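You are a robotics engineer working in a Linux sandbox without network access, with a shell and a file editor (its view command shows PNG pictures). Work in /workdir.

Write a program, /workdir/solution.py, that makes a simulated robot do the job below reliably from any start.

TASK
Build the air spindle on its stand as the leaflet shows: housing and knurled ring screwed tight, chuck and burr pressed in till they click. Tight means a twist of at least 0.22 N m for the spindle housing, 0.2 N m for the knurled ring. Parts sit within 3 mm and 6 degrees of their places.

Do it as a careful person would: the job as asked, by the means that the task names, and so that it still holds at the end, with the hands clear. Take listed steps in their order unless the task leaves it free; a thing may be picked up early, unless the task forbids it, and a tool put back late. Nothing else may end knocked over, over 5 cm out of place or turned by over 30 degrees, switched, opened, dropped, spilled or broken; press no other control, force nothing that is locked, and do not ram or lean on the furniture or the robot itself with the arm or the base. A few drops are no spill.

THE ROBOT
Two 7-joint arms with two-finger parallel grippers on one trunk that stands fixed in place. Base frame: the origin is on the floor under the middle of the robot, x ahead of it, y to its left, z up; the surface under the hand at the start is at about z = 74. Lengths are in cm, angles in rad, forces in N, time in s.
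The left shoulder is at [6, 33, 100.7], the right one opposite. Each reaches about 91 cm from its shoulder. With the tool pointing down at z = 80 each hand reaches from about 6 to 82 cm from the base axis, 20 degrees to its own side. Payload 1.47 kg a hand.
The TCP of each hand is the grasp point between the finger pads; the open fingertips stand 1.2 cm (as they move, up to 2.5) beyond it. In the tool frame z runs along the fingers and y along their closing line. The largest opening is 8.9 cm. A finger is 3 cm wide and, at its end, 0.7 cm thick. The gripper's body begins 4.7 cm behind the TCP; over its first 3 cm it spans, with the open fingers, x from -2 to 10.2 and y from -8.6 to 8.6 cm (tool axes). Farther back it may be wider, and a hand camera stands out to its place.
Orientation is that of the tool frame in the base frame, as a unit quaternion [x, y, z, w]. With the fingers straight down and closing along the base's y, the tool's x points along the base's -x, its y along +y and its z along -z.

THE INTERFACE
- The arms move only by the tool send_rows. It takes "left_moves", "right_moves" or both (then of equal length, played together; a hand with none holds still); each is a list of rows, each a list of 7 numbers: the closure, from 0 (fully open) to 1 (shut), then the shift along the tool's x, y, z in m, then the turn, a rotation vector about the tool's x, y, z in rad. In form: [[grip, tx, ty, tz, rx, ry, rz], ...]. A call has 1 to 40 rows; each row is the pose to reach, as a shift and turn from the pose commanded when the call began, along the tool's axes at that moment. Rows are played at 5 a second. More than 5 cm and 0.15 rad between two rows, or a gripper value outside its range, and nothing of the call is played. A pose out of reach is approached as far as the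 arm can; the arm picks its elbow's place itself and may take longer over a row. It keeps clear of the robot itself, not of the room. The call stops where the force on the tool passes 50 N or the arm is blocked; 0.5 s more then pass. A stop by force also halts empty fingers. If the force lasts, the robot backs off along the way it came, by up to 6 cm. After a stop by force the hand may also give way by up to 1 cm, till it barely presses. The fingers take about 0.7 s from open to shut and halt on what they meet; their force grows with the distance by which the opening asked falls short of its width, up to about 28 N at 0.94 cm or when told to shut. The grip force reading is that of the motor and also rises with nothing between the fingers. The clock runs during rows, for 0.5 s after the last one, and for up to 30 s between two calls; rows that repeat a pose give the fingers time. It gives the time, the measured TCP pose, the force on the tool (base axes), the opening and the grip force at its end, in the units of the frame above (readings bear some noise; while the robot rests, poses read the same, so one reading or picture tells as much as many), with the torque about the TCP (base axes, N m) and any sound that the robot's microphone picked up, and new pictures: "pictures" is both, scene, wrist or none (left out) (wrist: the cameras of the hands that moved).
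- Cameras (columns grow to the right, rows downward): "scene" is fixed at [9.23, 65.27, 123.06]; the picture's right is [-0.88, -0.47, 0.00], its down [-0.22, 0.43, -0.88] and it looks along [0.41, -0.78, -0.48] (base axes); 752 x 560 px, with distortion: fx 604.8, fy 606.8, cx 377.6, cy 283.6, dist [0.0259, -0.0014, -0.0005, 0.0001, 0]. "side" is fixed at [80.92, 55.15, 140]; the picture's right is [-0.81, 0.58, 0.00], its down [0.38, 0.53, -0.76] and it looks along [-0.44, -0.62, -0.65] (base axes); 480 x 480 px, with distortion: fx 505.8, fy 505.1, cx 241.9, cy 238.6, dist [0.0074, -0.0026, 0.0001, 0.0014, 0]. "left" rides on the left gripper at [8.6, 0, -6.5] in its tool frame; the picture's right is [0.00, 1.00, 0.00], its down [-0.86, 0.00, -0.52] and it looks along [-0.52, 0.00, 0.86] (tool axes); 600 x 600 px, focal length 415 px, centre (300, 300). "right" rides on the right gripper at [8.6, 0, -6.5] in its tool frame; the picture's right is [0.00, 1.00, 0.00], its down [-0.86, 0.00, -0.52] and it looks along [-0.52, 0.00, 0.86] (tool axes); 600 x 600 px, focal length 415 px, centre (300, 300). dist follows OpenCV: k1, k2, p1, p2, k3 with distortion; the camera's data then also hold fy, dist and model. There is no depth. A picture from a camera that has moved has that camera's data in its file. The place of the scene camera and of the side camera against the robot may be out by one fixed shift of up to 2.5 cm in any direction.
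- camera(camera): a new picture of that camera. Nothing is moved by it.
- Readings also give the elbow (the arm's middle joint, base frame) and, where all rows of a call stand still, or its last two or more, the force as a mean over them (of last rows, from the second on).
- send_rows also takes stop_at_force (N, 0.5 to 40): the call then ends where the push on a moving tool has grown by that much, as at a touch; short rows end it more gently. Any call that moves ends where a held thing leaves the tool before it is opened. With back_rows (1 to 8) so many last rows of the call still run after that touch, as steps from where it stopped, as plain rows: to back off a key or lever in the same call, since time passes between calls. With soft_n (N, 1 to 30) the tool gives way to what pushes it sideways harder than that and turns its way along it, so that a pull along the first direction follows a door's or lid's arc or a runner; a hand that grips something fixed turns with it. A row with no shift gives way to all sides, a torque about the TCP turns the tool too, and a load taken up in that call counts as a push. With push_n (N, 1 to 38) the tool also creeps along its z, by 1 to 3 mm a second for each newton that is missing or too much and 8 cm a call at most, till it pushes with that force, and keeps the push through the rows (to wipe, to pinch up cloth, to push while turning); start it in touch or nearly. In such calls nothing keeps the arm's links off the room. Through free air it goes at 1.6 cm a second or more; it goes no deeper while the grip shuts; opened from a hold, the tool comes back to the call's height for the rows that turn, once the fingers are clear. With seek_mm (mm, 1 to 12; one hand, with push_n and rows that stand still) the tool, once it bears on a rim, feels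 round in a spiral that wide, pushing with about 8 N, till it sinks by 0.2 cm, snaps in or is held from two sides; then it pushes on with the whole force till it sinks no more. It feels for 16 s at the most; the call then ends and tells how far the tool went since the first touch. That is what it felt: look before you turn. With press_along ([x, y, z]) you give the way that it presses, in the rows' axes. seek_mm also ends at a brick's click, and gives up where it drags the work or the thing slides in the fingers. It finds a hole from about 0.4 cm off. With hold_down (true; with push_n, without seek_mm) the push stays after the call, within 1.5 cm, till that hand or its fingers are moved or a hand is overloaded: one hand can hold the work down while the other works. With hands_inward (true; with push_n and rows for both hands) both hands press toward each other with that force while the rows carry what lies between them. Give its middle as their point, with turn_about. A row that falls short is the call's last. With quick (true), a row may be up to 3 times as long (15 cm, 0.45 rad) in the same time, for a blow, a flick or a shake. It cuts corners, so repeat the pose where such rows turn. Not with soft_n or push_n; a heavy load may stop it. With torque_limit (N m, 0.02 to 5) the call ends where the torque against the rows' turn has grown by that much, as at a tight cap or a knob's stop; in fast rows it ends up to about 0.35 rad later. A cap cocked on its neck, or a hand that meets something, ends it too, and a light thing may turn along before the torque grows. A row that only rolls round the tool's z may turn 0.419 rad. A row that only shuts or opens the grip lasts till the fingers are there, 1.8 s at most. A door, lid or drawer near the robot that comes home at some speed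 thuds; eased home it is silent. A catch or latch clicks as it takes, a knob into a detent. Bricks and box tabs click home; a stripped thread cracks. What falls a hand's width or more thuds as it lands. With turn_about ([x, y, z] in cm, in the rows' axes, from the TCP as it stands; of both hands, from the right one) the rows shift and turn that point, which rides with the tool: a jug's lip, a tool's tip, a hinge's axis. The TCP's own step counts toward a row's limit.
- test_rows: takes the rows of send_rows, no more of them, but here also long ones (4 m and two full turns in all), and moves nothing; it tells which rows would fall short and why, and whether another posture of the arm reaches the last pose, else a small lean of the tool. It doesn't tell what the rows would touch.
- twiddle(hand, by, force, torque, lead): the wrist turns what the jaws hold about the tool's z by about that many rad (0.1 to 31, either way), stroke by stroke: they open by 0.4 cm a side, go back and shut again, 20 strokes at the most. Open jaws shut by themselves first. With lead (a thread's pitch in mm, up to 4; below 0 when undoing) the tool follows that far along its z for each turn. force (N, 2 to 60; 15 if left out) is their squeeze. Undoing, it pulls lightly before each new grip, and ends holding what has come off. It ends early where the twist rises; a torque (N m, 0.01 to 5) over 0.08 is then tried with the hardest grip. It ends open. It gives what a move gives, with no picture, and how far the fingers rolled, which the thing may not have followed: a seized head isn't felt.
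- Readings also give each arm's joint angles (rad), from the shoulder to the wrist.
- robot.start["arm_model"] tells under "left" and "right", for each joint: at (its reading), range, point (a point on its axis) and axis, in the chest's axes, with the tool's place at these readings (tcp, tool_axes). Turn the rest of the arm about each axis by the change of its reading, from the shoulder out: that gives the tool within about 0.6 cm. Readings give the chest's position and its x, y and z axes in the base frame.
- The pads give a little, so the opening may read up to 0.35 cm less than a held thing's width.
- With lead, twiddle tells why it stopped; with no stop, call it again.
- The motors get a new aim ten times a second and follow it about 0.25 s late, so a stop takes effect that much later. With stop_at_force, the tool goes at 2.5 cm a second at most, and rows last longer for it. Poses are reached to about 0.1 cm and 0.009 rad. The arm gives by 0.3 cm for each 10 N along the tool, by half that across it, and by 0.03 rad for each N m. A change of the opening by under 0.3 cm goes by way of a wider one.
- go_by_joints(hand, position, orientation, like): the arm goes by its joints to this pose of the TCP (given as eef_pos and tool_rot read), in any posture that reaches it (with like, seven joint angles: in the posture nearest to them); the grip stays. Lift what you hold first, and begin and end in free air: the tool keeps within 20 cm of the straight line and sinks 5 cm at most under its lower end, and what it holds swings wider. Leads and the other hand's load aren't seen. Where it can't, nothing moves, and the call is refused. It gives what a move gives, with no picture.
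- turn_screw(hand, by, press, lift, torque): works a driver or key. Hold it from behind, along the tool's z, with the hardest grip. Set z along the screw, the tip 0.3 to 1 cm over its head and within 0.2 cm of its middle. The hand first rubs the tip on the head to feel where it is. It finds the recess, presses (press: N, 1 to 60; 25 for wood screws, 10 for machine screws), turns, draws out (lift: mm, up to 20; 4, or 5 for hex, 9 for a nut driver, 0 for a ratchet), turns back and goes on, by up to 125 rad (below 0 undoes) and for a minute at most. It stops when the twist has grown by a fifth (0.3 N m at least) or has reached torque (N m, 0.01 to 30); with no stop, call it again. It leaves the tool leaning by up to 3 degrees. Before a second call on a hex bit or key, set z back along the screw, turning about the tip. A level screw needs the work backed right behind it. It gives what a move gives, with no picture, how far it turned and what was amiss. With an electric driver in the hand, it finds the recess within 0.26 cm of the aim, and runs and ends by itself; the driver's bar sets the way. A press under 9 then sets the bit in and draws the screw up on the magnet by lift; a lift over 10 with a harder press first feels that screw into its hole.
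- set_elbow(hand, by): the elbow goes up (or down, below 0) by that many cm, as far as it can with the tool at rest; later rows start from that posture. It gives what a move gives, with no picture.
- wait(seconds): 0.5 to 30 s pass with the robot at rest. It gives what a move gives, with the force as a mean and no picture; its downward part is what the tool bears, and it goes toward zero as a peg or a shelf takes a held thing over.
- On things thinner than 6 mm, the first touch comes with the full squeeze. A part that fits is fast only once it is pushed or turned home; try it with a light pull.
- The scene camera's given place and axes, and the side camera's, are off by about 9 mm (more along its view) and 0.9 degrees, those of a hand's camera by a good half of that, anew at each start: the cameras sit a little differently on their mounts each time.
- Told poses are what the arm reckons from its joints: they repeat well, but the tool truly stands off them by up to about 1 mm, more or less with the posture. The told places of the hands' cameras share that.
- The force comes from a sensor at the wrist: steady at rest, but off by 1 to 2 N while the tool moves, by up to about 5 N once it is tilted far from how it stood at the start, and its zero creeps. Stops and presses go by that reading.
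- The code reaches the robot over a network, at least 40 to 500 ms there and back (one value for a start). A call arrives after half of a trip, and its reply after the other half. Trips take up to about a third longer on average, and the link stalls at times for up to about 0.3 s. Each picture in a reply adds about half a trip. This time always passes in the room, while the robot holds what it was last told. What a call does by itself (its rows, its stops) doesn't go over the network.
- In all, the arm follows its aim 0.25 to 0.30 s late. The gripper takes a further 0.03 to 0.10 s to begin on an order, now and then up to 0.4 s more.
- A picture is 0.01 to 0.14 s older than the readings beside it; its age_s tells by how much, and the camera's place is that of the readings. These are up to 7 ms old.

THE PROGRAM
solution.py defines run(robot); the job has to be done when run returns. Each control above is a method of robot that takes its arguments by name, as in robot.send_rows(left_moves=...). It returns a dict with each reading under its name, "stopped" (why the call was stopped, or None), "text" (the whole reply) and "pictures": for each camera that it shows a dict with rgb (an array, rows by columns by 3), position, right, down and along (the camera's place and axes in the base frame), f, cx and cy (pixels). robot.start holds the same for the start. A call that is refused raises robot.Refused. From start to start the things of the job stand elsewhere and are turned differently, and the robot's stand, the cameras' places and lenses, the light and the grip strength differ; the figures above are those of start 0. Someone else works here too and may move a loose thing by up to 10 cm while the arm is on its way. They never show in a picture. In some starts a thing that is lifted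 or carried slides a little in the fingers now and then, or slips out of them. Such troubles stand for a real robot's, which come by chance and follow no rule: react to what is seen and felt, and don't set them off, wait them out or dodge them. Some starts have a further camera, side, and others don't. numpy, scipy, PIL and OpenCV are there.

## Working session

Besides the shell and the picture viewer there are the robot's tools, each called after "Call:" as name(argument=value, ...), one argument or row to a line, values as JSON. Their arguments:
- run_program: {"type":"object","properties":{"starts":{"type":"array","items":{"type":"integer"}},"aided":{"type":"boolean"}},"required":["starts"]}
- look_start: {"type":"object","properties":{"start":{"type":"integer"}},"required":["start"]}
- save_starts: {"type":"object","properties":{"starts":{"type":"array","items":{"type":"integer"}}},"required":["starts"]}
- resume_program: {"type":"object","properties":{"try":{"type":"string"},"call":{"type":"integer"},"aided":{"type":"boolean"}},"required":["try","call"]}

Start 0 reads:
time_s: 0.0
left_eef_pos: [42.85, 17.41, 104.91]
left_tool_rot: [0.0, 1.0, 0.0, 0.0]
left_force: [0.0, 0.0, 0.0]
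left_wrist_torque: [0.0, 0.0, 0.0]
left_finger_gap: 8.88
left_grasp_force: 0.0
left_joint angles: [0.689, -0.276, -0.253, 2.08, -0.07, 1.33, -2.677]
left_elbow: [4.39, 35.99, 130.31]
right_eef_pos: [43.17, -16.54, 106.75]
right_tool_rot: [-0.001, 1.0, -0.001, 0.0]
right_force: [0.0, 0.0, 0.0]
right_wrist_torque: [0.0, 0.0, 0.0]
right_finger_gap: 8.88
right_grasp_force: 0.2
right_joint angles: [1.48, -0.421, -0.867, 1.997, -0.321, 1.435, -2.438]
right_elbow: [9.2, -42.19, 128.81]
chest position: [-0.0, -0.02, 100.72]
chest axes: [[1.0, 0.0004, 0.0], [-0.0004, 1.0, 0.0], [0.0, 0.0, 1.0]]
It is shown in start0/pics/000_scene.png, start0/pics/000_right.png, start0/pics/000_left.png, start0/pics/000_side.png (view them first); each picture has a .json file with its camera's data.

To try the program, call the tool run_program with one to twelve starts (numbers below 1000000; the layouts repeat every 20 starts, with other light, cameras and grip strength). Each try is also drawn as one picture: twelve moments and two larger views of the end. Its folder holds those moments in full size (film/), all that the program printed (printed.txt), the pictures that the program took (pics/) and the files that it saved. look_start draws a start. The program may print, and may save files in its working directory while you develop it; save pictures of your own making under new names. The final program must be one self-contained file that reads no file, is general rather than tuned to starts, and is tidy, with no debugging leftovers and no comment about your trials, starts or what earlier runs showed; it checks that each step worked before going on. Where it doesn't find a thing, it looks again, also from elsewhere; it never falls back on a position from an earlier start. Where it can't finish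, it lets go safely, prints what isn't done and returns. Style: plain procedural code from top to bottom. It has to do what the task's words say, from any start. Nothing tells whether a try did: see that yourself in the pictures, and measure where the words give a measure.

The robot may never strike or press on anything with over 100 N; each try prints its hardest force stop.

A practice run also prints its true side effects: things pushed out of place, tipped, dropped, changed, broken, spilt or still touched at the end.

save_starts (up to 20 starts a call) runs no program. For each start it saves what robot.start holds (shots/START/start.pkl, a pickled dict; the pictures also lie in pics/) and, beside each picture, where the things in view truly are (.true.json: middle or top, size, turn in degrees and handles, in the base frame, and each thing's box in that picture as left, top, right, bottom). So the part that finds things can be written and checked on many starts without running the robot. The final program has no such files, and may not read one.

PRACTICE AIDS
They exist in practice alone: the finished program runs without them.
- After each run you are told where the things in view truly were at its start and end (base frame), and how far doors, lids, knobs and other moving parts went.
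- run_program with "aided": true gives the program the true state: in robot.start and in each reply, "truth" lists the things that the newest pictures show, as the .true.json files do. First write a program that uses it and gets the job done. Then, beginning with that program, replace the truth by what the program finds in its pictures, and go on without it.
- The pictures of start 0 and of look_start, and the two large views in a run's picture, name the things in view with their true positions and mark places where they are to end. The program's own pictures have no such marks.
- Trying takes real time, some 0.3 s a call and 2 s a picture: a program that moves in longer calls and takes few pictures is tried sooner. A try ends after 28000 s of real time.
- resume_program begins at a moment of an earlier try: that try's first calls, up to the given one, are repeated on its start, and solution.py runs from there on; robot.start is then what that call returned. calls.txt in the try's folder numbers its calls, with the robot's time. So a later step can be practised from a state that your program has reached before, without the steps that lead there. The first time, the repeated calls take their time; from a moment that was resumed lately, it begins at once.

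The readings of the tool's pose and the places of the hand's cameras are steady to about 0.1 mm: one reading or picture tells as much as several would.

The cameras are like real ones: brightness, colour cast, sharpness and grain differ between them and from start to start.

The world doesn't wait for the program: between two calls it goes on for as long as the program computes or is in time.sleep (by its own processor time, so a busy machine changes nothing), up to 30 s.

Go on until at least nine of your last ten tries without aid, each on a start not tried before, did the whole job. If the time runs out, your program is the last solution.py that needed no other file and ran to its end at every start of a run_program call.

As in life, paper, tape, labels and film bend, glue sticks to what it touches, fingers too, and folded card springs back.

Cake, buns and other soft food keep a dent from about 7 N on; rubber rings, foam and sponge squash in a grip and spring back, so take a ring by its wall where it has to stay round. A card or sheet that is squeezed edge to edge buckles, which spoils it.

```bash
cd /workdir; ls -laR . | head -50; cat start0/pics/*.json; nproc; free -g; python3 -c "import cv2, scipy, numpy; print(cv2.__version__, scipy.__version__, numpy.__version__)"
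```

```text
.:
total 16
drwxr-xr-x  4 agent agent 4096 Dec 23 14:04 .
drwxr-xr-x 22 root  root  4096 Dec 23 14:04 ..
drwxr-xr-x  2 agent agent 4096 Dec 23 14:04 pics
drwxr-xr-x  3 agent agent 4096 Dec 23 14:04 start0

./pics:
total 8
drwxr-xr-x 2 agent agent 4096 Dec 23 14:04 .
drwxr-xr-x 4 agent agent 4096 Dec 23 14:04 ..

./start0:
total 12
drwxr-xr-x 3 agent agent 4096 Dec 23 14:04 .
drwxr-xr-x 4 agent agent 4096 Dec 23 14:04 ..
drwxr-xr-x 2 agent agent 4096 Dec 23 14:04 pics

./start0/pics:
total 1900
drwxr-xr-x 2 agent agent   4096 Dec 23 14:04 .
drwxr-xr-x 3 agent agent   4096 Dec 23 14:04 ..
-rw-r--r-- 1 agent agent    192 Jan  1  1970 000_left.json
-rw-r--r-- 1 agent agent 433375 Jan  1  1970 000_left.png
-rw-r--r-- 1 agent agent    195 Jan  1  1970 000_right.json
-rw-r--r-- 1 agent agent 532834 Jan  1  1970 000_right.png
-rw-r--r-- 1 agent agent    275 Jan  1  1970 000_scene.json
-rw-r--r-- 1 agent agent 621463 Jan  1  1970 000_scene.png
-rw-r--r-- 1 agent agent    273 Jan  1  1970 000_side.json
-rw-r--r-- 1 agent agent 325947 Jan  1  1970 000_side.png
{"position": [34.25, 17.37, 111.31], "right": [-0.0007, 1.0, 0.0007], "down": [0.8559, 0.0002, 0.5172], "along": [0.5172, 0.001, -0.8559], "f": 415.3, "cx": 300.0, "cy": 300.0, "age_s": 0.115}{"position": [34.58, -16.55, 113.15], "right": [-0.0026, 1.0, -0.0003], "down": [0.8557, 0.0024, 0.5174], "along": [0.5174, 0.0011, -0.8557], "f": 415.3, "cx": 300.0, "cy": 300.0, "age_s": 0.108}{"position": [9.23, 65.27, 123.06], "right": [-0.8847, -0.4662, 0.0], "down": [-0.2244, 0.4259, -0.8765], "along": [0.4086, -0.7754, -0.4814], "f": 604.8, "cx": 377.6, "cy": 283.6, "fy": 606.8, "dist": [0.0259, -0.0014, -0.0005, 0.0001, 0], "model": "radial", "age_s": 0.136}{"position": [80.92, 55.15, 140.0], "right": [-0.8119, 0.5838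, 0.0], "down": [0.3793, 0.5275, -0.7602], "along": [-0.4438, -0.6172, -0.6497], "f": 505.8, "cx": 241.9, "cy": 238.6, "fy": 505.1, "dist": [0.0074, -0.0026, 0.0001, 0.0014, 0], "model": "radial", "age_s": 0.116}2
               total        used        free      shared  buff/cache   available
Mem:               3           0           3           0           0           3
Swap:              0           0           0
4.12.0 1.16.1 2.3.5
```

View /workdir/start0/pics/000_scene.png

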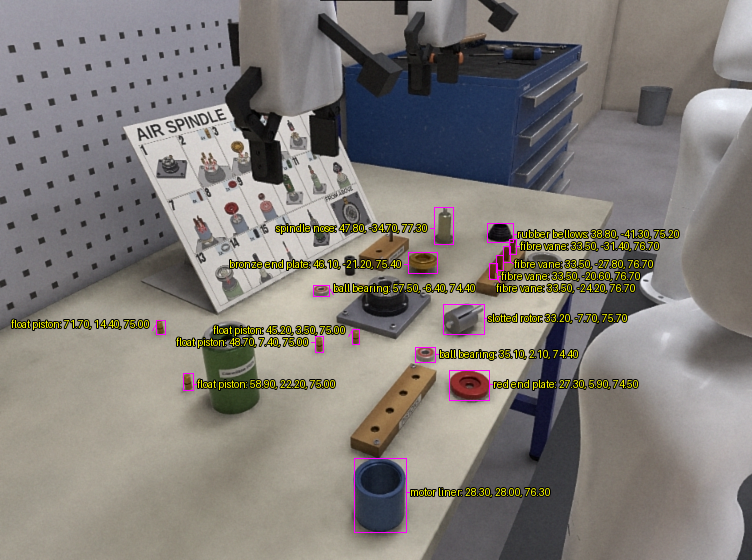

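View /workdir/start0/pics/000_right.png

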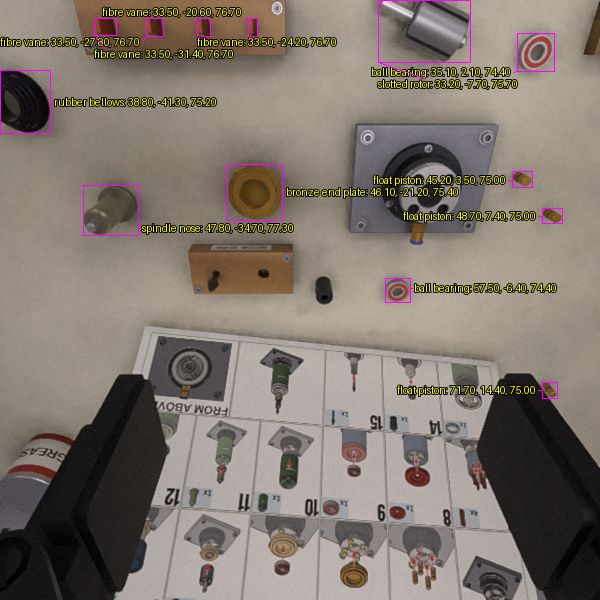

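View /workdir/start0/pics/000_left.png

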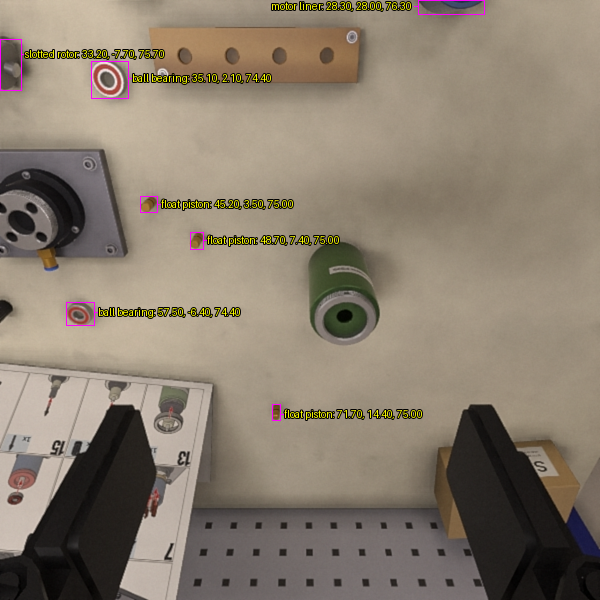

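View /workdir/start0/pics/000_side.png

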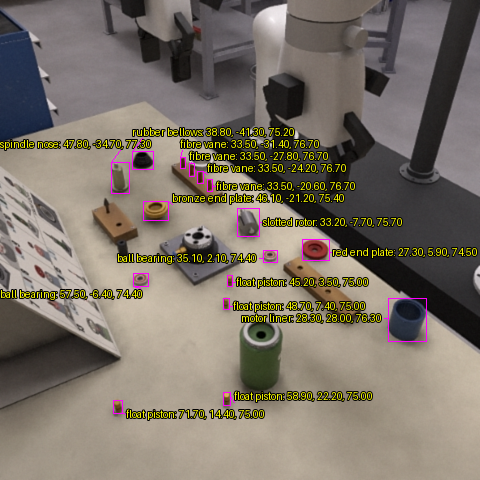

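Call:
save_starts(
  starts=[0,1,2,3,4,5,6,7,8,9,10,11,12,13,14,15,16,17,18,19],
)

```text
shots/0: start.pkl, pics/000_scene.true.json, pics/000_right.true.json, pics/000_left.true.json, pics/000_side.true.json
shots/1: start.pkl, pics/000_scene.true.json, pics/000_right.true.json, pics/000_left.true.json, pics/000_side.true.json
shots/2: start.pkl, pics/000_scene.true.json, pics/000_right.true.json, pics/000_left.true.json, pics/000_side.true.json
shots/3: start.pkl, pics/000_scene.true.json, pics/000_right.true.json, pics/000_left.true.json, pics/000_side.true.json
shots/4: start.pkl, pics/000_scene.true.json, pics/000_right.true.json, pics/000_left.true.json, pics/000_side.true.json
shots/5: start.pkl, pics/000_scene.true.json, pics/000_right.true.json, pics/000_left.true.json, pics/000_side.true.json
shots/6: start.pkl, pics/000_scene.true.json, pics/000_right.true.json, pics/000_left.true.json, pics/000_side.true.json
shots/7: start.pkl, pics/000_scene.true.json, pics/000_right.true.json, pics/000_left.true.json, pics/000_side.true.json
shots/8: start.pkl, pics/000_scene.true.json, pics/000_right.true.json, pics/000_left.true.json, pics/000_side.true.json
shots/9: start.pkl, pics/000_scene.true.json, pics/000_right.true.json, pics/000_left.true.json, pics/000_side.true.json
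shots/10: start.pkl, pics/000_scene.true.json, pics/000_right.true.json, pics/000_left.true.json, pics/000_side.true.json
shots/11: start.pkl, pics/000_scene.true.json, pics/000_right.true.json, pics/000_left.true.json, pics/000_side.true.json
shots/12: start.pkl, pics/000_scene.true.json, pics/000_right.true.json, pics/000_left.true.json, pics/000_side.true.json
shots/13: start.pkl, pics/000_scene.true.json, pics/000_right.true.json, pics/000_left.true.json, pics/000_side.true.json
shots/14: start.pkl, pics/000_scene.true.json, pics/000_right.true.json, pics/000_left.true.json, pics/000_side.true.json
shots/15: start.pkl, pics/000_scene.true.json, pics/000_right.true.json, pics/000_left.true.json, pics/000_side.true.json
shots/16: start.pkl, pics/000_scene.true.json, pics/000_right.true.json, pics/000_left.true.json, pics/000_side.true.json
shots/17: start.pkl, pics/000_scene.true.json, pics/000_right.true.json, pics/000_left.true.json, pics/000_side.true.json
shots/18: start.pkl, pics/000_scene.true.json, pics/000_right.true.json, pics/000_left.true.json, pics/000_side.true.json
shots/19: start.pkl, pics/000_scene.true.json, pics/000_right.true.json, pics/000_left.true.json, pics/000_side.true.json
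```

```bash
cd /workdir; ls shots/0 shots/0/pics; cat shots/0/pics/000_scene.true.json; echo; python3 -c "
import pickle
s=pickle.load(open('shots/0/start.pkl','rb'))
for k,v in s.items():
    if k=='pictures':
        for c,p in v.items(): print(c,{a:(b if a!='rgb' else b.shape) for a,b in p.items()})
    else: print(k,repr(v))
"
```

```text
shots/0:
pics
start.pkl

shots/0/pics:
000_left.json
000_left.png
000_left.true.json
000_right.json
000_right.png
000_right.true.json
000_scene.json
000_scene.png
000_scene.true.json
000_side.json
000_side.png
000_side.true.json
{"time_s": 0.0, "things": [{"name": "float piston", "centre": [45.2, 3.5, 75.0], "size": [0.9, 0.9, 2.0], "yaw": -29.0, "tilt": 0, "foot_top_z": [74.0, 76.0], "box": [352, 329, 359, 344]}, {"name": "fibre vane", "centre": [33.5, -20.6, 76.7], "size": [1.0, 0.3, 3.8], "yaw": 0.0, "tilt": 0, "foot_top_z": [74.8, 78.5], "box": [489, 263, 497, 279]}, {"name": "float piston", "centre": [48.7, 7.4, 75.0], "size": [0.9, 0.9, 2.0], "yaw": -120.0, "tilt": 0, "foot_top_z": [74.0, 76.0], "box": [315, 336, 323, 352]}, {"name": "fibre vane", "centre": [33.5, -24.2, 76.7], "size": [1.0, 0.3, 3.8], "yaw": 0.0, "tilt": 0, "foot_top_z": [74.8, 78.5], "box": [496, 255, 503, 270]}, {"name": "float piston", "centre": [58.9, 22.2, 75.0], "size": [0.9, 0.9, 2.0], "yaw": 135.0, "tilt": 0, "foot_top_z": [74.0, 76.0], "box": [183, 373, 193, 390]}, {"name": "fibre vane", "centre": [33.5, -27.8, 76.7], "size": [1.0, 0.3, 3.8], "yaw": 0.0, "tilt": 0, "foot_top_z": [74.8, 78.5], "box": [503, 246, 510, 262]}, {"name": "float piston", "centre": [71.7, 14.4, 75.0], "size": [0.9, 0.9, 2.0], "yaw": 164.0, "tilt": 0, "foot_top_z": [74.0, 76.0], "box": [156, 320, 165, 334]}, {"name": "fibre vane", "centre": [33.5, -31.4, 76.7], "size": [1.0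, 0.3, 3.8], "yaw": 0.0, "tilt": 0, "foot_top_z": [74.8, 78.5], "box": [509, 239, 516, 254]}, {"name": "bronze end plate", "centre": [46.1, -21.2, 75.4], "size": [5.0, 5.0, 2.7], "yaw": -127.0, "tilt": 0, "foot_top_z": [74.0, 76.7], "box": [408, 252, 437, 273]}, {"name": "red end plate", "centre": [27.3, 5.9, 74.5], "size": [5.0, 5.0, 1.1], "yaw": 21.0, "tilt": 0, "foot_top_z": [74.0, 75.1], "box": [449, 370, 489, 400]}, {"name": "ball bearing", "centre": [35.1, 2.1, 74.4], "size": [2.6, 2.6, 0.8], "yaw": -96.0, "tilt": 0, "foot_top_z": [74.0, 74.8], "box": [415, 347, 435, 362]}, {"name": "ball bearing", "centre": [57.5, -6.4, 74.4], "size": [2.6, 2.6, 0.8], "yaw": 163.0, "tilt": 0, "foot_top_z": [74.0, 74.8], "box": [313, 285, 329, 296]}, {"name": "slotted rotor", "centre": [33.2, -7.7, 75.7], "size": [3.4, 3.4, 7.3], "yaw": -21.0, "tilt": 90, "foot_top_z": [73.3, 78.1], "box": [443, 304, 484, 334]}, {"name": "motor liner", "centre": [28.3, 28.0, 76.3], "size": [5.0, 5.0, 4.6], "yaw": -96.0, "tilt": 0, "foot_top_z": [74.0, 78.6], "box": [354, 458, 406, 532]}, {"name": "spindle nose", "centre": [47.8, -34.7, 77.3], "size": [3.5, 3.5, 6.7], "yaw": 33.0, "tilt": 0, "foot_top_z": [74.0, 80.7], "box": [434, 207, 453, 244]}, {"name": "rubber bellows", "centre": [38.8, -41.3, 75.2], "size": [4.9, 4.9, 2.4], "yaw": 72.0, "tilt": 0, "foot_top_z": [74.0, 76.4], "box": [487, 223, 513, 242]}]}
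stopped None
text 'time_s: 0.0\nleft_eef_pos: [42.85, 17.41, 104.91]\nleft_tool_rot: [0.0, 1.0, 0.0, 0.0]\nleft_force: [0.0, 0.0, 0.0]\nleft_wrist_torque: [0.0, 0.0, 0.0]\nleft_finger_gap: 8.88\nleft_grasp_force: 0.0\nleft_joint angles: [0.689, -0.276, -0.253, 2.08, -0.07, 1.33, -2.677]\nleft_elbow: [4.39, 35.99, 130.31]\nright_eef_pos: [43.17, -16.54, 106.75]\nright_tool_rot: [-0.001, 1.0, -0.001, 0.0]\nright_force: [0.0, 0.0, 0.0]\nright_wrist_torque: [0.0, 0.0, 0.0]\nright_finger_gap: 8.88\nright_grasp_force: 0.2\nright_joint angles: [1.48, -0.421, -0.867, 1.997, -0.321, 1.435, -2.438]\nright_elbow: [9.2, -42.19, 128.81]\nchest position: [-0.0, -0.02, 100.72]\nchest axes: [[1.0, 0.0004, 0.0], [-0.0004, 1.0, 0.0], [0.0, 0.0, 1.0]]'
time_s 0.0
left_eef_pos [42.85, 17.41, 104.91]
left_tool_rot [0.0, 1.0, 0.0, 0.0]
left_force [0.0, 0.0, 0.0]
left_wrist_torque [0.0, 0.0, 0.0]
left_finger_gap 8.88
left_grasp_force 0.0
left_joint angles [0.689, -0.276, -0.253, 2.08, -0.07, 1.33, -2.677]
left_elbow [4.39, 35.99, 130.31]
right_eef_pos [43.17, -16.54, 106.75]
right_tool_rot [-0.001, 1.0, -0.001, 0.0]
right_force [0.0, 0.0, 0.0]
right_wrist_torque [0.0, 0.0, 0.0]
right_finger_gap 8.88
right_grasp_force 0.2
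right_joint angles [1.48, -0.421, -0.867, 1.997, -0.321, 1.435, -2.438]
right_elbow [9.2, -42.19, 128.81]
chest position [-0.0, -0.02, 100.72]
chest axes [[1.0, 0.0004, 0.0], [-0.0004, 1.0, 0.0], [0.0, 0.0, 1.0]]
scene {'position': array([  9.23,  65.27, 123.06]), 'right': array([-0.8847, -0.4662,  0.    ]), 'down': array([-0.2244,  0.4259, -0.8765]), 'along': array([ 0.4086, -0.7754, -0.4814]), 'f': 604.8, 'cx': 377.6, 'cy': 283.6, 'fy': 606.8, 'dist': array([ 0.0259, -0.0014, -0.0005,  0.0001,  0.    ]), 'model': 'radial', 'age_s': 0.136, 'rgb': (560, 752, 3)}
right {'position': array([ 34.58, -16.55, 113.15]), 'right': array([-2.6e-03,  1.0e+00, -3.0e-04]), 'down': array([0.8557, 0.0024, 0.5174]), 'along': array([ 0.5174,  0.0011, -0.8557]), 'f': 415.3, 'cx': 300.0, 'cy': 300.0, 'age_s': 0.108, 'rgb': (600, 600, 3)}
left {'position': array([ 34.25,  17.37, 111.31]), 'right': array([-7.e-04,  1.e+00,  7.e-04]), 'down': array([8.559e-01, 2.000e-04, 5.172e-01]), 'along': array([ 0.5172,  0.001 , -0.8559]), 'f': 415.3, 'cx': 300.0, 'cy': 300.0, 'age_s': 0.115, 'rgb': (600, 600, 3)}
side {'position': array([ 80.92,  55.15, 140.  ]), 'right': array([-0.8119,  0.5838,  0.    ]), 'down': array([ 0.3793,  0.5275, -0.7602]), 'along': array([-0.4438, -0.6172, -0.6497]), 'f': 505.8, 'cx': 241.9, 'cy': 238.6, 'fy': 505.1, 'dist': array([ 0.0074, -0.0026,  0.0001,  0.0014,  0.    ]), 'model': 'radial', 'age_s': 0.116, 'rgb': (480, 480, 3)}
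arm_model {'left': {'at': [0.68993, -0.27663, -0.25237, 2.08113, -0.07034, 1.32977, -2.67821], 'range': [[-3.05433, 3.05433], [-2.02458, 2.05949], [-3.05433, 3.05433], [-0.05236, 3.15905], [-3.05433, 3.05433], [-1.65806, 3.10669], [-3.05433, 3.05433]], 'point': [[6.0, 33.0, 0.0], [6.0, 33.0, 0.0], [-0.17, 38.09, 28.19], [4.43, 35.99, 29.57], [36.08, 20.78, 28.89], [36.08, 20.78, 28.89], [42.87, 17.39, 19.19]], 'axis': [[0.0, 0.0, -1.0], [0.6364, 0.7713, 0.0], [0.2107, -0.1738, -0.962], [0.431, 0.8998, -0.0682], [-0.8685, 0.4341, 0.2391], [0.4471, 0.8945, 0.0001], [0.0003, -0.0003, 1.0]], 'slides': [False, False, False, False, False, False, False], 'tcp': [42.87, 17.39, 4.21], 'tool_axes': [[-1.0, 0.0001, 0.0003], [0.0001, 1.0, 0.0003], [-0.0003, 0.0003, -1.0]]}, 'right': {'at': [1.48039, -0.42115, -0.86691, 1.99753, -0.32079, 1.43431, -2.43892], 'range': [[-3.05433, 3.05433], [-2.02458, 2.05949], [-3.05433, 3.05433], [-0.05236, 3.15905], [-3.05433, 3.05433], [-1.65806, 3.10669], [-3.05433, 3.05433]], 'point': [[6.0, -33.0, 0.0], [6.0, -33.0, 0.0], [4.92, -44.93, 26.74], [9.18, -42.2, 28.13], [37.39, -21.45, 30.73], [37.39, -21.45, 30.73], [43.18, -16.54, 21.02]], 'axis': [[0.0, 0.0, 1.0], [-0.9959, 0.0903, 0.0], [-0.0369, -0.4072, 0.9126], [-0.5817, 0.7513, 0.3117], [0.755, 0.6413, -0.1368], [-0.6475, 0.7621, -0.0007], [-0.0002, -0.0011, -1.0]], 'slides': [False, False, False, False, False, False, False], 'tcp': [43.18, -16.55, 6.04], 'tool_axes': [[-1.0, -0.0016, 0.0002], [-0.0016, 1.0, -0.0011], [-0.0002, -0.0011, -1.0]]}}
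```

```bash
cd /workdir; mkdir -p v; cat > mont.py <<'E'
import cv2,sys,numpy as np
def mont(files,cols,out,scale=1.0):
    ims=[cv2.imread(f) if isinstance(f,str) else f for f in files]
    ims=[cv2.resize(i,None,fx=scale,fy=scale,interpolation=cv2.INTER_AREA if scale<1 else cv2.INTER_CUBIC) for i in ims]
    h=max(i.shape[0] for i in ims); w=max(i.shape[1] for i in ims)
    rows=(len(ims)+cols-1)//cols
    M=np.zeros((rows*h,cols*w,3),np.uint8)
    for k,i in enumerate(ims):
        M[(k//cols)*h:(k//cols)*h+i.shape[0],(k%cols)*w:(k%cols)*w+i.shape[1]]=i
    cv2.imwrite(out,M)
if __name__=='__main__':
    mont(sys.argv[4:],int(sys.argv[2]),sys.argv[1],float(sys.argv[3]))
E
python3 mont.py v/a.png 2 1 shots/{1,2,3,4}/pics/000_scene.png
python3 - <<'E'
import json,glob
for s in range(20):
    T={}
    for f in glob.glob(f'shots/{s}/pics/*.true.json'):
        for t in json.load(open(f))['things']:
            t.pop('box')
            T[(t['name'],tuple(t['centre']))]=t
    if s<3:
      print('start',s)
      for k in sorted(T): print('  ',T[k])
    else:
      print(s,[(k[0].split()[-1][:4],k[1],T[k]['tilt']) for k in sorted(T) if T[k]['tilt']>0], len(T), min(t['foot_top_z'][0] for t in T.values() if t['tilt']==0))
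E
```

```text
Traceback (most recent call last):
  File "<stdin>", line 6, in <module>
KeyError: 'box'
```

View /workdir/v/a.png

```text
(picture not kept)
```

```bash
cd /workdir; cat > lst.py <<'E'
import json,glob
def truth(s):
    T={}
    for f in glob.glob(f'shots/{s}/pics/*.true.json'):
        for t in json.load(open(f))['things']:
            t.pop('box',None)
            T[(t['name'],tuple(t.get('centre',t.get('top',()))))]=t
    return T
if __name__=='__main__':
  for s in range(20):
    T=truth(s)
    if s<2:
      print('start',s)
      for k in sorted(T): print('  ',T[k])
    else:
      print(s,[(k[0].split()[-1][:4],k[1],T[k].get('tilt')) for k in sorted(T) if T[k].get('tilt',0)>0], len(T), min(t['foot_top_z'][0] for t in T.values() if t.get('tilt',1)==0))
E
python3 lst.py
```

```text
start 0
   {'name': 'ball bearing', 'centre': [35.1, 2.1, 74.4], 'size': [2.6, 2.6, 0.8], 'yaw': -96.0, 'tilt': 0, 'foot_top_z': [74.0, 74.8]}
   {'name': 'ball bearing', 'centre': [57.5, -6.4, 74.4], 'size': [2.6, 2.6, 0.8], 'yaw': 163.0, 'tilt': 0, 'foot_top_z': [74.0, 74.8]}
   {'name': 'bronze end plate', 'centre': [46.1, -21.2, 75.4], 'size': [5.0, 5.0, 2.7], 'yaw': -127.0, 'tilt': 0, 'foot_top_z': [74.0, 76.7]}
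   {'name': 'fibre vane', 'centre': [33.5, -31.4, 76.7], 'size': [1.0, 0.3, 3.8], 'yaw': 0.0, 'tilt': 0, 'foot_top_z': [74.8, 78.5]}
   {'name': 'fibre vane', 'centre': [33.5, -27.8, 76.7], 'size': [1.0, 0.3, 3.8], 'yaw': 0.0, 'tilt': 0, 'foot_top_z': [74.8, 78.5]}
   {'name': 'fibre vane', 'centre': [33.5, -24.2, 76.7], 'size': [1.0, 0.3, 3.8], 'yaw': 0.0, 'tilt': 0, 'foot_top_z': [74.8, 78.5]}
   {'name': 'fibre vane', 'centre': [33.5, -20.6, 76.7], 'size': [1.0, 0.3, 3.8], 'yaw': 0.0, 'tilt': 0, 'foot_top_z': [74.8, 78.5]}
   {'name': 'float piston', 'centre': [45.2, 3.5, 75.0], 'size': [0.9, 0.9, 2.0], 'yaw': -29.0, 'tilt': 0, 'foot_top_z': [74.0, 76.0]}
   {'name': 'float piston', 'centre': [48.7, 7.4, 75.0], 'size': [0.9, 0.9, 2.0], 'yaw': -120.0, 'tilt': 0, 'foot_top_z': [74.0, 76.0]}
   {'name': 'float piston', 'centre': [58.9, 22.2, 75.0], 'size': [0.9, 0.9, 2.0], 'yaw': 135.0, 'tilt': 0, 'foot_top_z': [74.0, 76.0]}
   {'name': 'float piston', 'centre': [71.7, 14.4, 75.0], 'size': [0.9, 0.9, 2.0], 'yaw': 164.0, 'tilt': 0, 'foot_top_z': [74.0, 76.0]}
   {'name': 'motor liner', 'centre': [28.3, 28.0, 76.3], 'size': [5.0, 5.0, 4.6], 'yaw': -96.0, 'tilt': 0, 'foot_top_z': [74.0, 78.6]}
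   {'name': 'red end plate', 'centre': [27.3, 5.9, 74.5], 'size': [5.0, 5.0, 1.1], 'yaw': 21.0, 'tilt': 0, 'foot_top_z': [74.0, 75.1]}
   {'name': 'rubber bellows', 'centre': [38.8, -41.3, 75.2], 'size': [4.9, 4.9, 2.4], 'yaw': 72.0, 'tilt': 0, 'foot_top_z': [74.0, 76.4]}
   {'name': 'slotted rotor', 'centre': [33.2, -7.7, 75.7], 'size': [3.4, 3.4, 7.3], 'yaw': -21.0, 'tilt': 90, 'foot_top_z': [73.3, 78.1]}
   {'name': 'spindle nose', 'centre': [47.8, -34.7, 77.3], 'size': [3.5, 3.5, 6.7], 'yaw': 33.0, 'tilt': 0, 'foot_top_z': [74.0, 80.7]}
start 1
   {'name': 'ball bearing', 'centre': [45.3, 25.2, 74.4], 'size': [2.6, 2.6, 0.8], 'yaw': 66.0, 'tilt': 0, 'foot_top_z': [74.0, 74.8]}
   {'name': 'ball bearing', 'centre': [61.3, 27.5, 74.4], 'size': [2.6, 2.6, 0.8], 'yaw': -54.0, 'tilt': 0, 'foot_top_z': [74.0, 74.8]}
   {'name': 'bronze end plate', 'centre': [60.6, 36.7, 75.4], 'size': [5.0, 5.0, 2.7], 'yaw': 39.0, 'tilt': 0, 'foot_top_z': [74.0, 76.7]}
   {'name': 'fibre vane', 'centre': [38.5, -16.4, 76.7], 'size': [1.0, 0.3, 3.8], 'yaw': 0.0, 'tilt': 0, 'foot_top_z': [74.8, 78.5]}
   {'name': 'fibre vane', 'centre': [38.5, -12.8, 76.7], 'size': [1.0, 0.3, 3.8], 'yaw': 0.0, 'tilt': 0, 'foot_top_z': [74.8, 78.5]}
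   {'name': 'fibre vane', 'centre': [38.5, -9.2, 76.7], 'size': [1.0, 0.3, 3.8], 'yaw': 0.0, 'tilt': 0, 'foot_top_z': [74.8, 78.5]}
   {'name': 'fibre vane', 'centre': [38.5, -5.6, 76.7], 'size': [1.0, 0.3, 3.8], 'yaw': 0.0, 'tilt': 0, 'foot_top_z': [74.8, 78.5]}
   {'name': 'float piston', 'centre': [31.5, 31.9, 75.0], 'size': [0.9, 0.9, 2.0], 'yaw': 168.0, 'tilt': 0, 'foot_top_z': [74.0, 76.0]}
   {'name': 'float piston', 'centre': [33.6, 14.8, 76.1], 'size': [0.9, 0.9, 2.0], 'yaw': -37.0, 'tilt': 0, 'foot_top_z': [75.1, 77.1]}
   {'name': 'float piston', 'centre': [48.1, 5.4, 76.2], 'size': [0.9, 0.9, 2.0], 'yaw': -22.0, 'tilt': 0, 'foot_top_z': [75.2, 77.2]}
   {'name': 'float piston', 'centre': [57.2, 5.4, 75.0], 'size': [0.9, 0.9, 2.0], 'yaw': 58.0, 'tilt': 0, 'foot_top_z': [74.0, 76.0]}
   {'name': 'motor liner', 'centre': [63.0, 8.4, 76.3], 'size': [5.0, 5.0, 4.6], 'yaw': -46.0, 'tilt': 0, 'foot_top_z': [74.0, 78.6]}
   {'name': 'red end plate', 'centre': [35.1, 13.9, 74.5], 'size': [5.0, 5.0, 1.1], 'yaw': 81.0, 'tilt': 0, 'foot_top_z': [74.0, 75.1]}
   {'name': 'rubber bellows', 'centre': [46.2, -18.3, 75.2], 'size': [4.9, 4.9, 2.4], 'yaw': -31.0, 'tilt': 0, 'foot_top_z': [74.0, 76.4]}
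   {'name': 'slotted rotor', 'centre': [53.3, -28.1, 77.7], 'size': [3.4, 3.4, 7.3], 'yaw': -112.0, 'tilt': 0, 'foot_top_z': [74.0, 81.3]}
   {'name': 'spindle nose', 'centre': [57.9, -21.0, 77.3], 'size': [3.5, 3.5, 6.7], 'yaw': -138.0, 'tilt': 0, 'foot_top_z': [74.0, 80.7]}
2 [('roto', (54.6, 15.0, 75.7), 90)] 16 74.0
3 [('pist', (49.2, -3.7, 74.4), 90)] 16 74.0
4 [] 16 74.0
5 [] 16 74.0
6 [] 16 74.0
7 [] 16 74.0
8 [] 16 74.0
9 [] 16 74.0
10 [] 16 74.0
11 [] 16 74.0
12 [] 16 74.0
13 [] 16 74.0
14 [] 16 74.0
15 [] 16 74.0
16 [] 16 74.0
17 [] 16 74.0
18 [] 16 74.0
19 [('pist', (60.0, 8.8, 74.4), 90)] 16 74.0
```

```bash
cd /workdir; python3 - <<'E'
from lst import *
import pickle
for s in range(20):
    T=truth(s)
    st=pickle.load(open(f'shots/{s}/start.pkl','rb'))
    print(s, list(st['pictures']), st['left_eef_pos'], st['right_eef_pos'], st['chest position'], st['pictures']['scene']['position'])
    print('    ',' '.join(f"{k[0].split()[-1][:4] if 'plate' not in k[0] else k[0][:3]}({k[1][0]:.0f},{k[1][1]:.0f}{'' if T[k]['foot_top_z'][0] in (74.0,74.8) else ',z%.1f'%T[k]['foot_top_z'][0]})" for k in sorted(T)), [T[k]['yaw'] for k in T if 'vane' in k[0]][0])
E
python3 mont.py v/a.png 2 1 shots/{5,6,7,8}/pics/000_scene.png
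```

```text
0 ['scene', 'right', 'left', 'side'] [42.85, 17.41, 104.91] [43.17, -16.54, 106.75] [-0.0, -0.02, 100.72] [  9.23  65.27 123.06]
     bear(35,2) bear(58,-6) bro(46,-21) vane(34,-31) vane(34,-28) vane(34,-24) vane(34,-21) pist(45,4) pist(49,7) pist(59,22) pist(72,14) line(28,28) red(27,6) bell(39,-41) roto(33,-8,z73.3) nose(48,-35) 0.0
1 ['scene', 'right', 'left', 'side'] [38.18, 26.22, 106.54] [45.62, -7.89, 102.51] [0.0, -0.01, 100.7] [  6.19  78.81 112.57]
     bear(45,25) bear(61,28) bro(61,37) vane(38,-16) vane(38,-13) vane(38,-9) vane(38,-6) pist(32,32) pist(34,15,z75.1) pist(48,5,z75.2) pist(57,5) line(63,8) red(35,14) bell(46,-18) roto(53,-28) nose(58,-21) 0.0
2 ['scene', 'right', 'left', 'side'] [44.55, 42.07, 105.06] [46.04, -4.92, 99.85] [0.01, -0.01, 100.71] [ 21.76 -63.63 117.86]
     bear(50,32) bear(70,40) bro(47,1) vane(44,-21) vane(44,-18) vane(44,-14) vane(44,-11) pist(46,13) pist(50,22) pist(57,42) pist(59,0,z75.2) line(60,17) red(68,-1) bell(51,-16) roto(55,15,z73.7) nose(40,6) 0.0
3 ['scene', 'right', 'left', 'side'] [43.4, 16.02, 101.03] [56.8, -32.64, 100.76] [-0.0, 0.0, 100.71] [ 26.02  77.87 106.08]
     bear(52,7) bear(72,15) bro(39,-1) vane(44,-31) vane(44,-28) vane(44,-24) vane(44,-21) pist(46,-22) pist(49,-4,z73.8) pist(49,15) pist(74,7) line(58,19) red(60,5) bell(43,-43) roto(36,-24) nose(58,-20) 0.0
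4 ['scene', 'right', 'left', 'side'] [41.21, 21.1, 103.69] [37.97, -9.19, 107.28] [-0.01, -0.0, 100.71] [ 15.92  71.34 110.8 ]
     bear(39,18) bear(55,2) bro(47,7) vane(34,-31) vane(34,-28) vane(34,-24) vane(34,-21) pist(24,21) pist(31,1) pist(31,24) pist(45,26) line(57,11) red(42,-24) bell(52,-46) roto(56,-5) nose(24,-21) 0.0
5 ['scene', 'right', 'left', 'side'] [41.61, 20.31, 106.69] [44.75, -11.58, 101.28] [-0.01, -0.0, 100.69] [ 19.91  72.49 126.02]
     bear(47,22) bear(51,11) bro(30,-9) vane(34,-31) vane(34,-28) vane(34,-24) vane(34,-21) pist(24,-3) pist(36,4) pist(42,31) pist(54,-10) line(44,9) red(60,-18) bell(48,-18) roto(58,-3) nose(60,-9) 0.0
6 ['scene', 'right', 'left', 'side'] [58.2, 28.63, 101.05] [42.91, -17.33, 102.53] [-0.01, 0.01, 100.7] [  9.79  84.53 108.11]
     bear(28,11) bear(42,34) bro(61,8) vane(38,-26) vane(38,-23) vane(38,-19) vane(38,-16) pist(38,2) pist(44,6) pist(54,17) pist(58,-7) line(62,27) red(36,-4) bell(46,-11) roto(33,-22) nose(54,-30) 0.0
7 ['scene', 'right', 'left', 'side'] [36.59, 13.93, 110.21] [37.2, -12.29, 110.09] [0.01, 0.0, 100.7] [ 21.83 -76.99 116.92]
     bear(38,-13) bear(58,30) bro(40,-3) vane(38,-31) vane(38,-28) vane(38,-24) vane(38,-21) pist(32,-7) pist(56,3) pist(58,11) pist(61,18) line(33,29) red(66,-24) bell(32,-23) roto(43,-26) nose(52,4) 0.0
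8 ['scene', 'right', 'left', 'side'] [34.78, 18.03, 110.17] [44.55, -12.47, 101.1] [0.02, 0.0, 100.69] [ 29.42  75.3  121.02]
     bear(56,26) bear(58,8) bro(66,-3) vane(44,-31) vane(44,-28) vane(44,-24) vane(44,-21) pist(38,0) pist(40,-9) pist(52,31) pist(53,-3,z75.2) line(38,15) red(44,-3) bell(47,-42) roto(62,-12) nose(58,-47) 0.0
9 ['scene', 'right', 'left', 'side'] [42.9, 17.27, 100.48] [42.25, -18.99, 105.29] [-0.0, 0.01, 100.73] [ 12.32 -82.93 106.1 ]
     bear(33,23) bear(53,22) bro(48,10) vane(38,-26) vane(38,-23) vane(38,-19) vane(38,-16) pist(33,23) pist(38,8) pist(60,-6) pist(63,21) line(50,38) red(31,6) bell(46,-41) roto(51,-31) nose(48,-16) 0.0
10 ['scene', 'right', 'left', 'side'] [44.31, 49.59, 108.76] [38.99, -3.66, 106.03] [0.02, 0.0, 100.68] [ 27.26  92.84 119.67]
     bear(29,-2) bear(50,-13) bro(26,26) vane(34,-21) vane(34,-18) vane(34,-14) vane(34,-11) pist(32,39) pist(48,14) pist(48,9,z75.2) pist(48,22) line(53,-4) red(58,15) bell(64,-14) roto(36,-35) nose(50,-19) 0.0
11 ['scene', 'right', 'left', 'side'] [42.85, 17.5, 102.04] [37.94, -9.68, 106.33] [0.01, -0.0, 100.7] [ 17.67 -91.45 112.08]
     bear(39,-19) bear(45,1) bro(39,28) vane(44,-31) vane(44,-28) vane(44,-24) vane(44,-21) pist(49,8) pist(65,-3) pist(68,4) pist(71,-5) line(62,14) red(52,-22) bell(59,-44) roto(62,-30) nose(44,-9) 0.0
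12 ['scene', 'right', 'left', 'side'] [47.77, 39.01, 106.89] [46.16, -3.49, 102.93] [-0.0, -0.02, 100.71] [ 29.01 -84.52 105.95]
     bear(26,-4) bear(47,-20) bro(59,4) vane(34,-31) vane(34,-28) vane(34,-24) vane(34,-21) pist(25,11) pist(26,18) pist(40,25) pist(54,30) line(34,-0) red(43,7) bell(28,-14) roto(50,3) nose(35,-40) 0.0
13 ['scene', 'right', 'left', 'side'] [39.75, 23.87, 104.35] [38.27, -8.27, 108.44] [-0.0, 0.01, 100.71] [ 17.67  78.12 128.05]
     bear(33,35) bear(39,10) bro(55,9) vane(34,-26) vane(34,-23) vane(34,-19) vane(34,-16) pist(28,22) pist(32,2) pist(35,9) pist(61,14) line(57,0) red(36,-6) bell(56,-34) roto(60,-9) nose(44,-13) 0.0
14 ['scene', 'right', 'left', 'side'] [56.0, 31.88, 102.97] [50.75, -8.73, 101.81] [-0.0, 0.0, 100.72] [ 15.13  70.8  118.52]
     bear(34,-11) bear(38,27) bro(40,-21) vane(34,-31) vane(34,-28) vane(34,-24) vane(34,-21) pist(34,-3) pist(49,21) pist(61,15) pist(65,20) line(43,8) red(61,-8) bell(47,-26) roto(54,3) nose(38,-30) 0.0
15 ['scene', 'right', 'left', 'side'] [42.65, 18.03, 103.04] [43.98, -14.42, 106.68] [-0.01, -0.0, 100.69] [ 42.01  79.68 105.68]
     bear(61,5) bear(74,13) bro(77,-5) vane(54,-31) vane(54,-28) vane(54,-24) vane(54,-21) pist(58,24) pist(60,-16) pist(76,8) pist(80,6) line(52,2) red(52,-41) bell(73,-34) roto(62,-22) nose(81,-30) 0.0
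16 ['scene', 'right', 'left', 'side'] [40.98, 21.51, 102.51] [35.93, -15.63, 109.51] [-0.01, 0.0, 100.69] [ 14.06  68.29 121.69]
     bear(68,33) bear(70,25) bro(45,2) vane(48,-26) vane(48,-23) vane(48,-19) vane(48,-16) pist(53,34) pist(54,7) pist(58,-10) pist(83,21) line(59,13) red(60,-18) bell(55,-27) roto(71,-33) nose(50,-35) 0.0
17 ['scene', 'right', 'left', 'side'] [42.8, 28.72, 103.32] [38.9, -4.39, 105.59] [-0.02, -0.01, 100.7] [  0.73  73.12 124.39]
     bear(27,18) bear(52,31) bro(40,7) vane(34,-26) vane(34,-23) vane(34,-19) vane(34,-16) pist(27,-1) pist(33,-1) pist(34,4) pist(49,36) line(38,39) red(58,4) bell(26,-20) roto(45,-9) nose(58,-31) 0.0
18 ['scene', 'right', 'left', 'side'] [44.02, 14.2, 103.53] [40.33, -22.69, 104.94] [0.01, -0.01, 100.71] [ 18.94 -89.14 112.49]
     bear(58,34) bear(60,-1) bro(47,10) vane(38,-31) vane(38,-28) vane(38,-24) vane(38,-21) pist(31,11) pist(45,-22) pist(52,-21,z74.6) pist(57,30) line(39,0) red(52,-21) bell(59,-35) roto(29,-12) nose(37,-8) 0.0
19 ['scene', 'right', 'left', 'side'] [41.19, 21.22, 102.08] [41.73, -20.01, 109.09] [-0.0, -0.01, 100.7] [ 45.46 -96.99 119.22]
     bear(44,28) bear(58,6) bro(33,-9) vane(34,-31) vane(34,-28) vane(34,-24) vane(34,-21) pist(44,23) pist(56,-4) pist(60,9,z73.8) pist(65,21) line(52,19) red(36,-44) bell(58,-14) roto(49,-27) nose(43,-19) 0.0
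```

View /workdir/v/a.png

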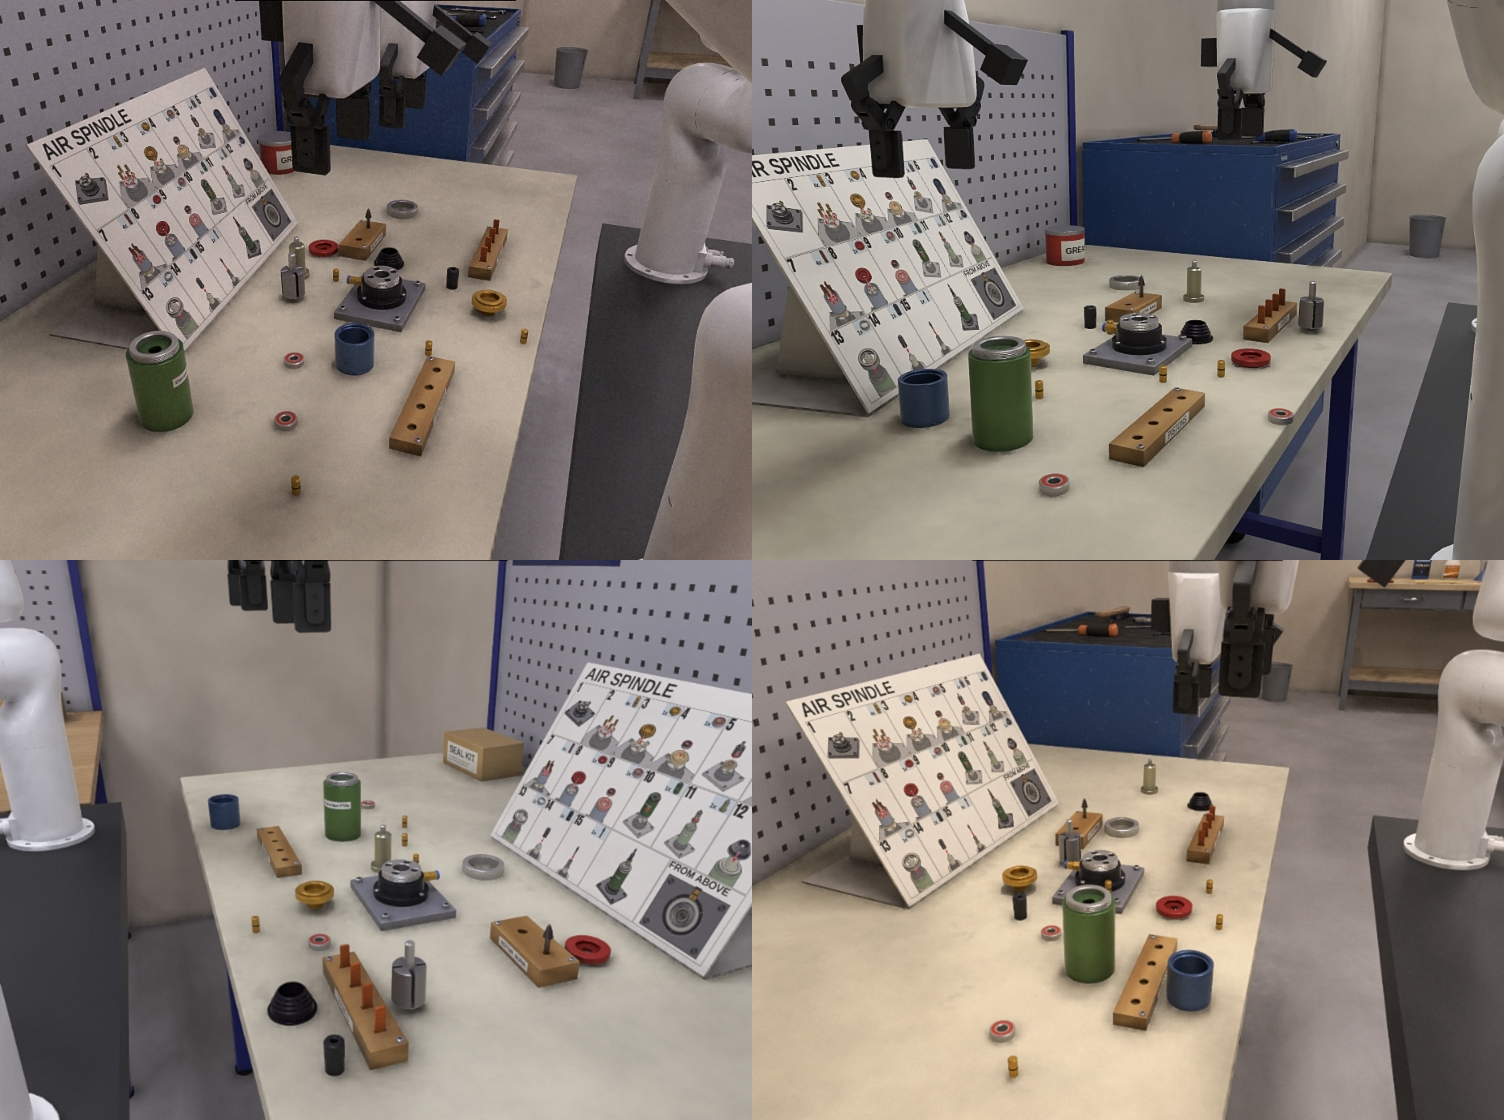

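```bash
cd /workdir; cat > base0.py <<'E'
import numpy as np, cv2, time, json, pickle
from scipy.spatial.transform import Rotation as Rot
DOWN = Rot.from_quat([0,1,0,0])
S = {}
def note(r):
    S.update({k:v for k,v in r.items() if k!='pictures'}); return r
def pose(h): return np.array(S[h+'_eef_pos'],float), Rot.from_quat(S[h+'_tool_rot'])
def ori(yaw=0,pitch=0): return Rot.from_euler('z',yaw,degrees=True)*Rot.from_euler('y',pitch,degrees=True)*DOWN
def move(robot,h,p,R=None,g=0,step=4.5,**kw):
    p0,R0=pose(h); R=R0 if R is None else R
    d=R0.inv().apply(np.array(p,float)-p0); w=(R0.inv()*R).as_rotvec()
    n=int(max(1,np.ceil(np.linalg.norm(d)/step),np.ceil(np.linalg.norm(w)/0.14)))
    rows=[[g,*(d*k/n/100),*(w*k/n)] for k in range(1,n+1)]
    return note(robot.send_rows(**{h+'_moves':[[float(x) for x in r] for r in rows]},**kw))
def shot(robot,h):
    r=robot.camera(camera=h); return r['pictures'][h]
E
cat base0.py > solution.py; cat >> solution.py <<'E'
def run(robot):
    note(robot.start)
    print(robot.start.get('truth'))
    print([m for m in dir(robot)])
    move(robot,'left',[35,35,105])
    for y in (-27,-14,-1):
        for x,z in ((57,88),(63,96)):
            r=move(robot,'right',[x+(y+27)*0.12,y,z],ori(-7,-15))
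            p=shot(robot,'right')
    print(r['text'])
    r=robot.camera(camera='right'); print({k:v for k,v in r.items() if k!='pictures'})
    r=move(robot,'right',[50,-5,95],ori(0,0))
    r=move(robot,'right',[45,-5,86],ori(0,0)); shot(robot,'right')
    r=move(robot,'right',[49,-5,88],ori(0,31)); shot(robot,'right')
    print(r['text'])
E
```

```text
(no output)
```

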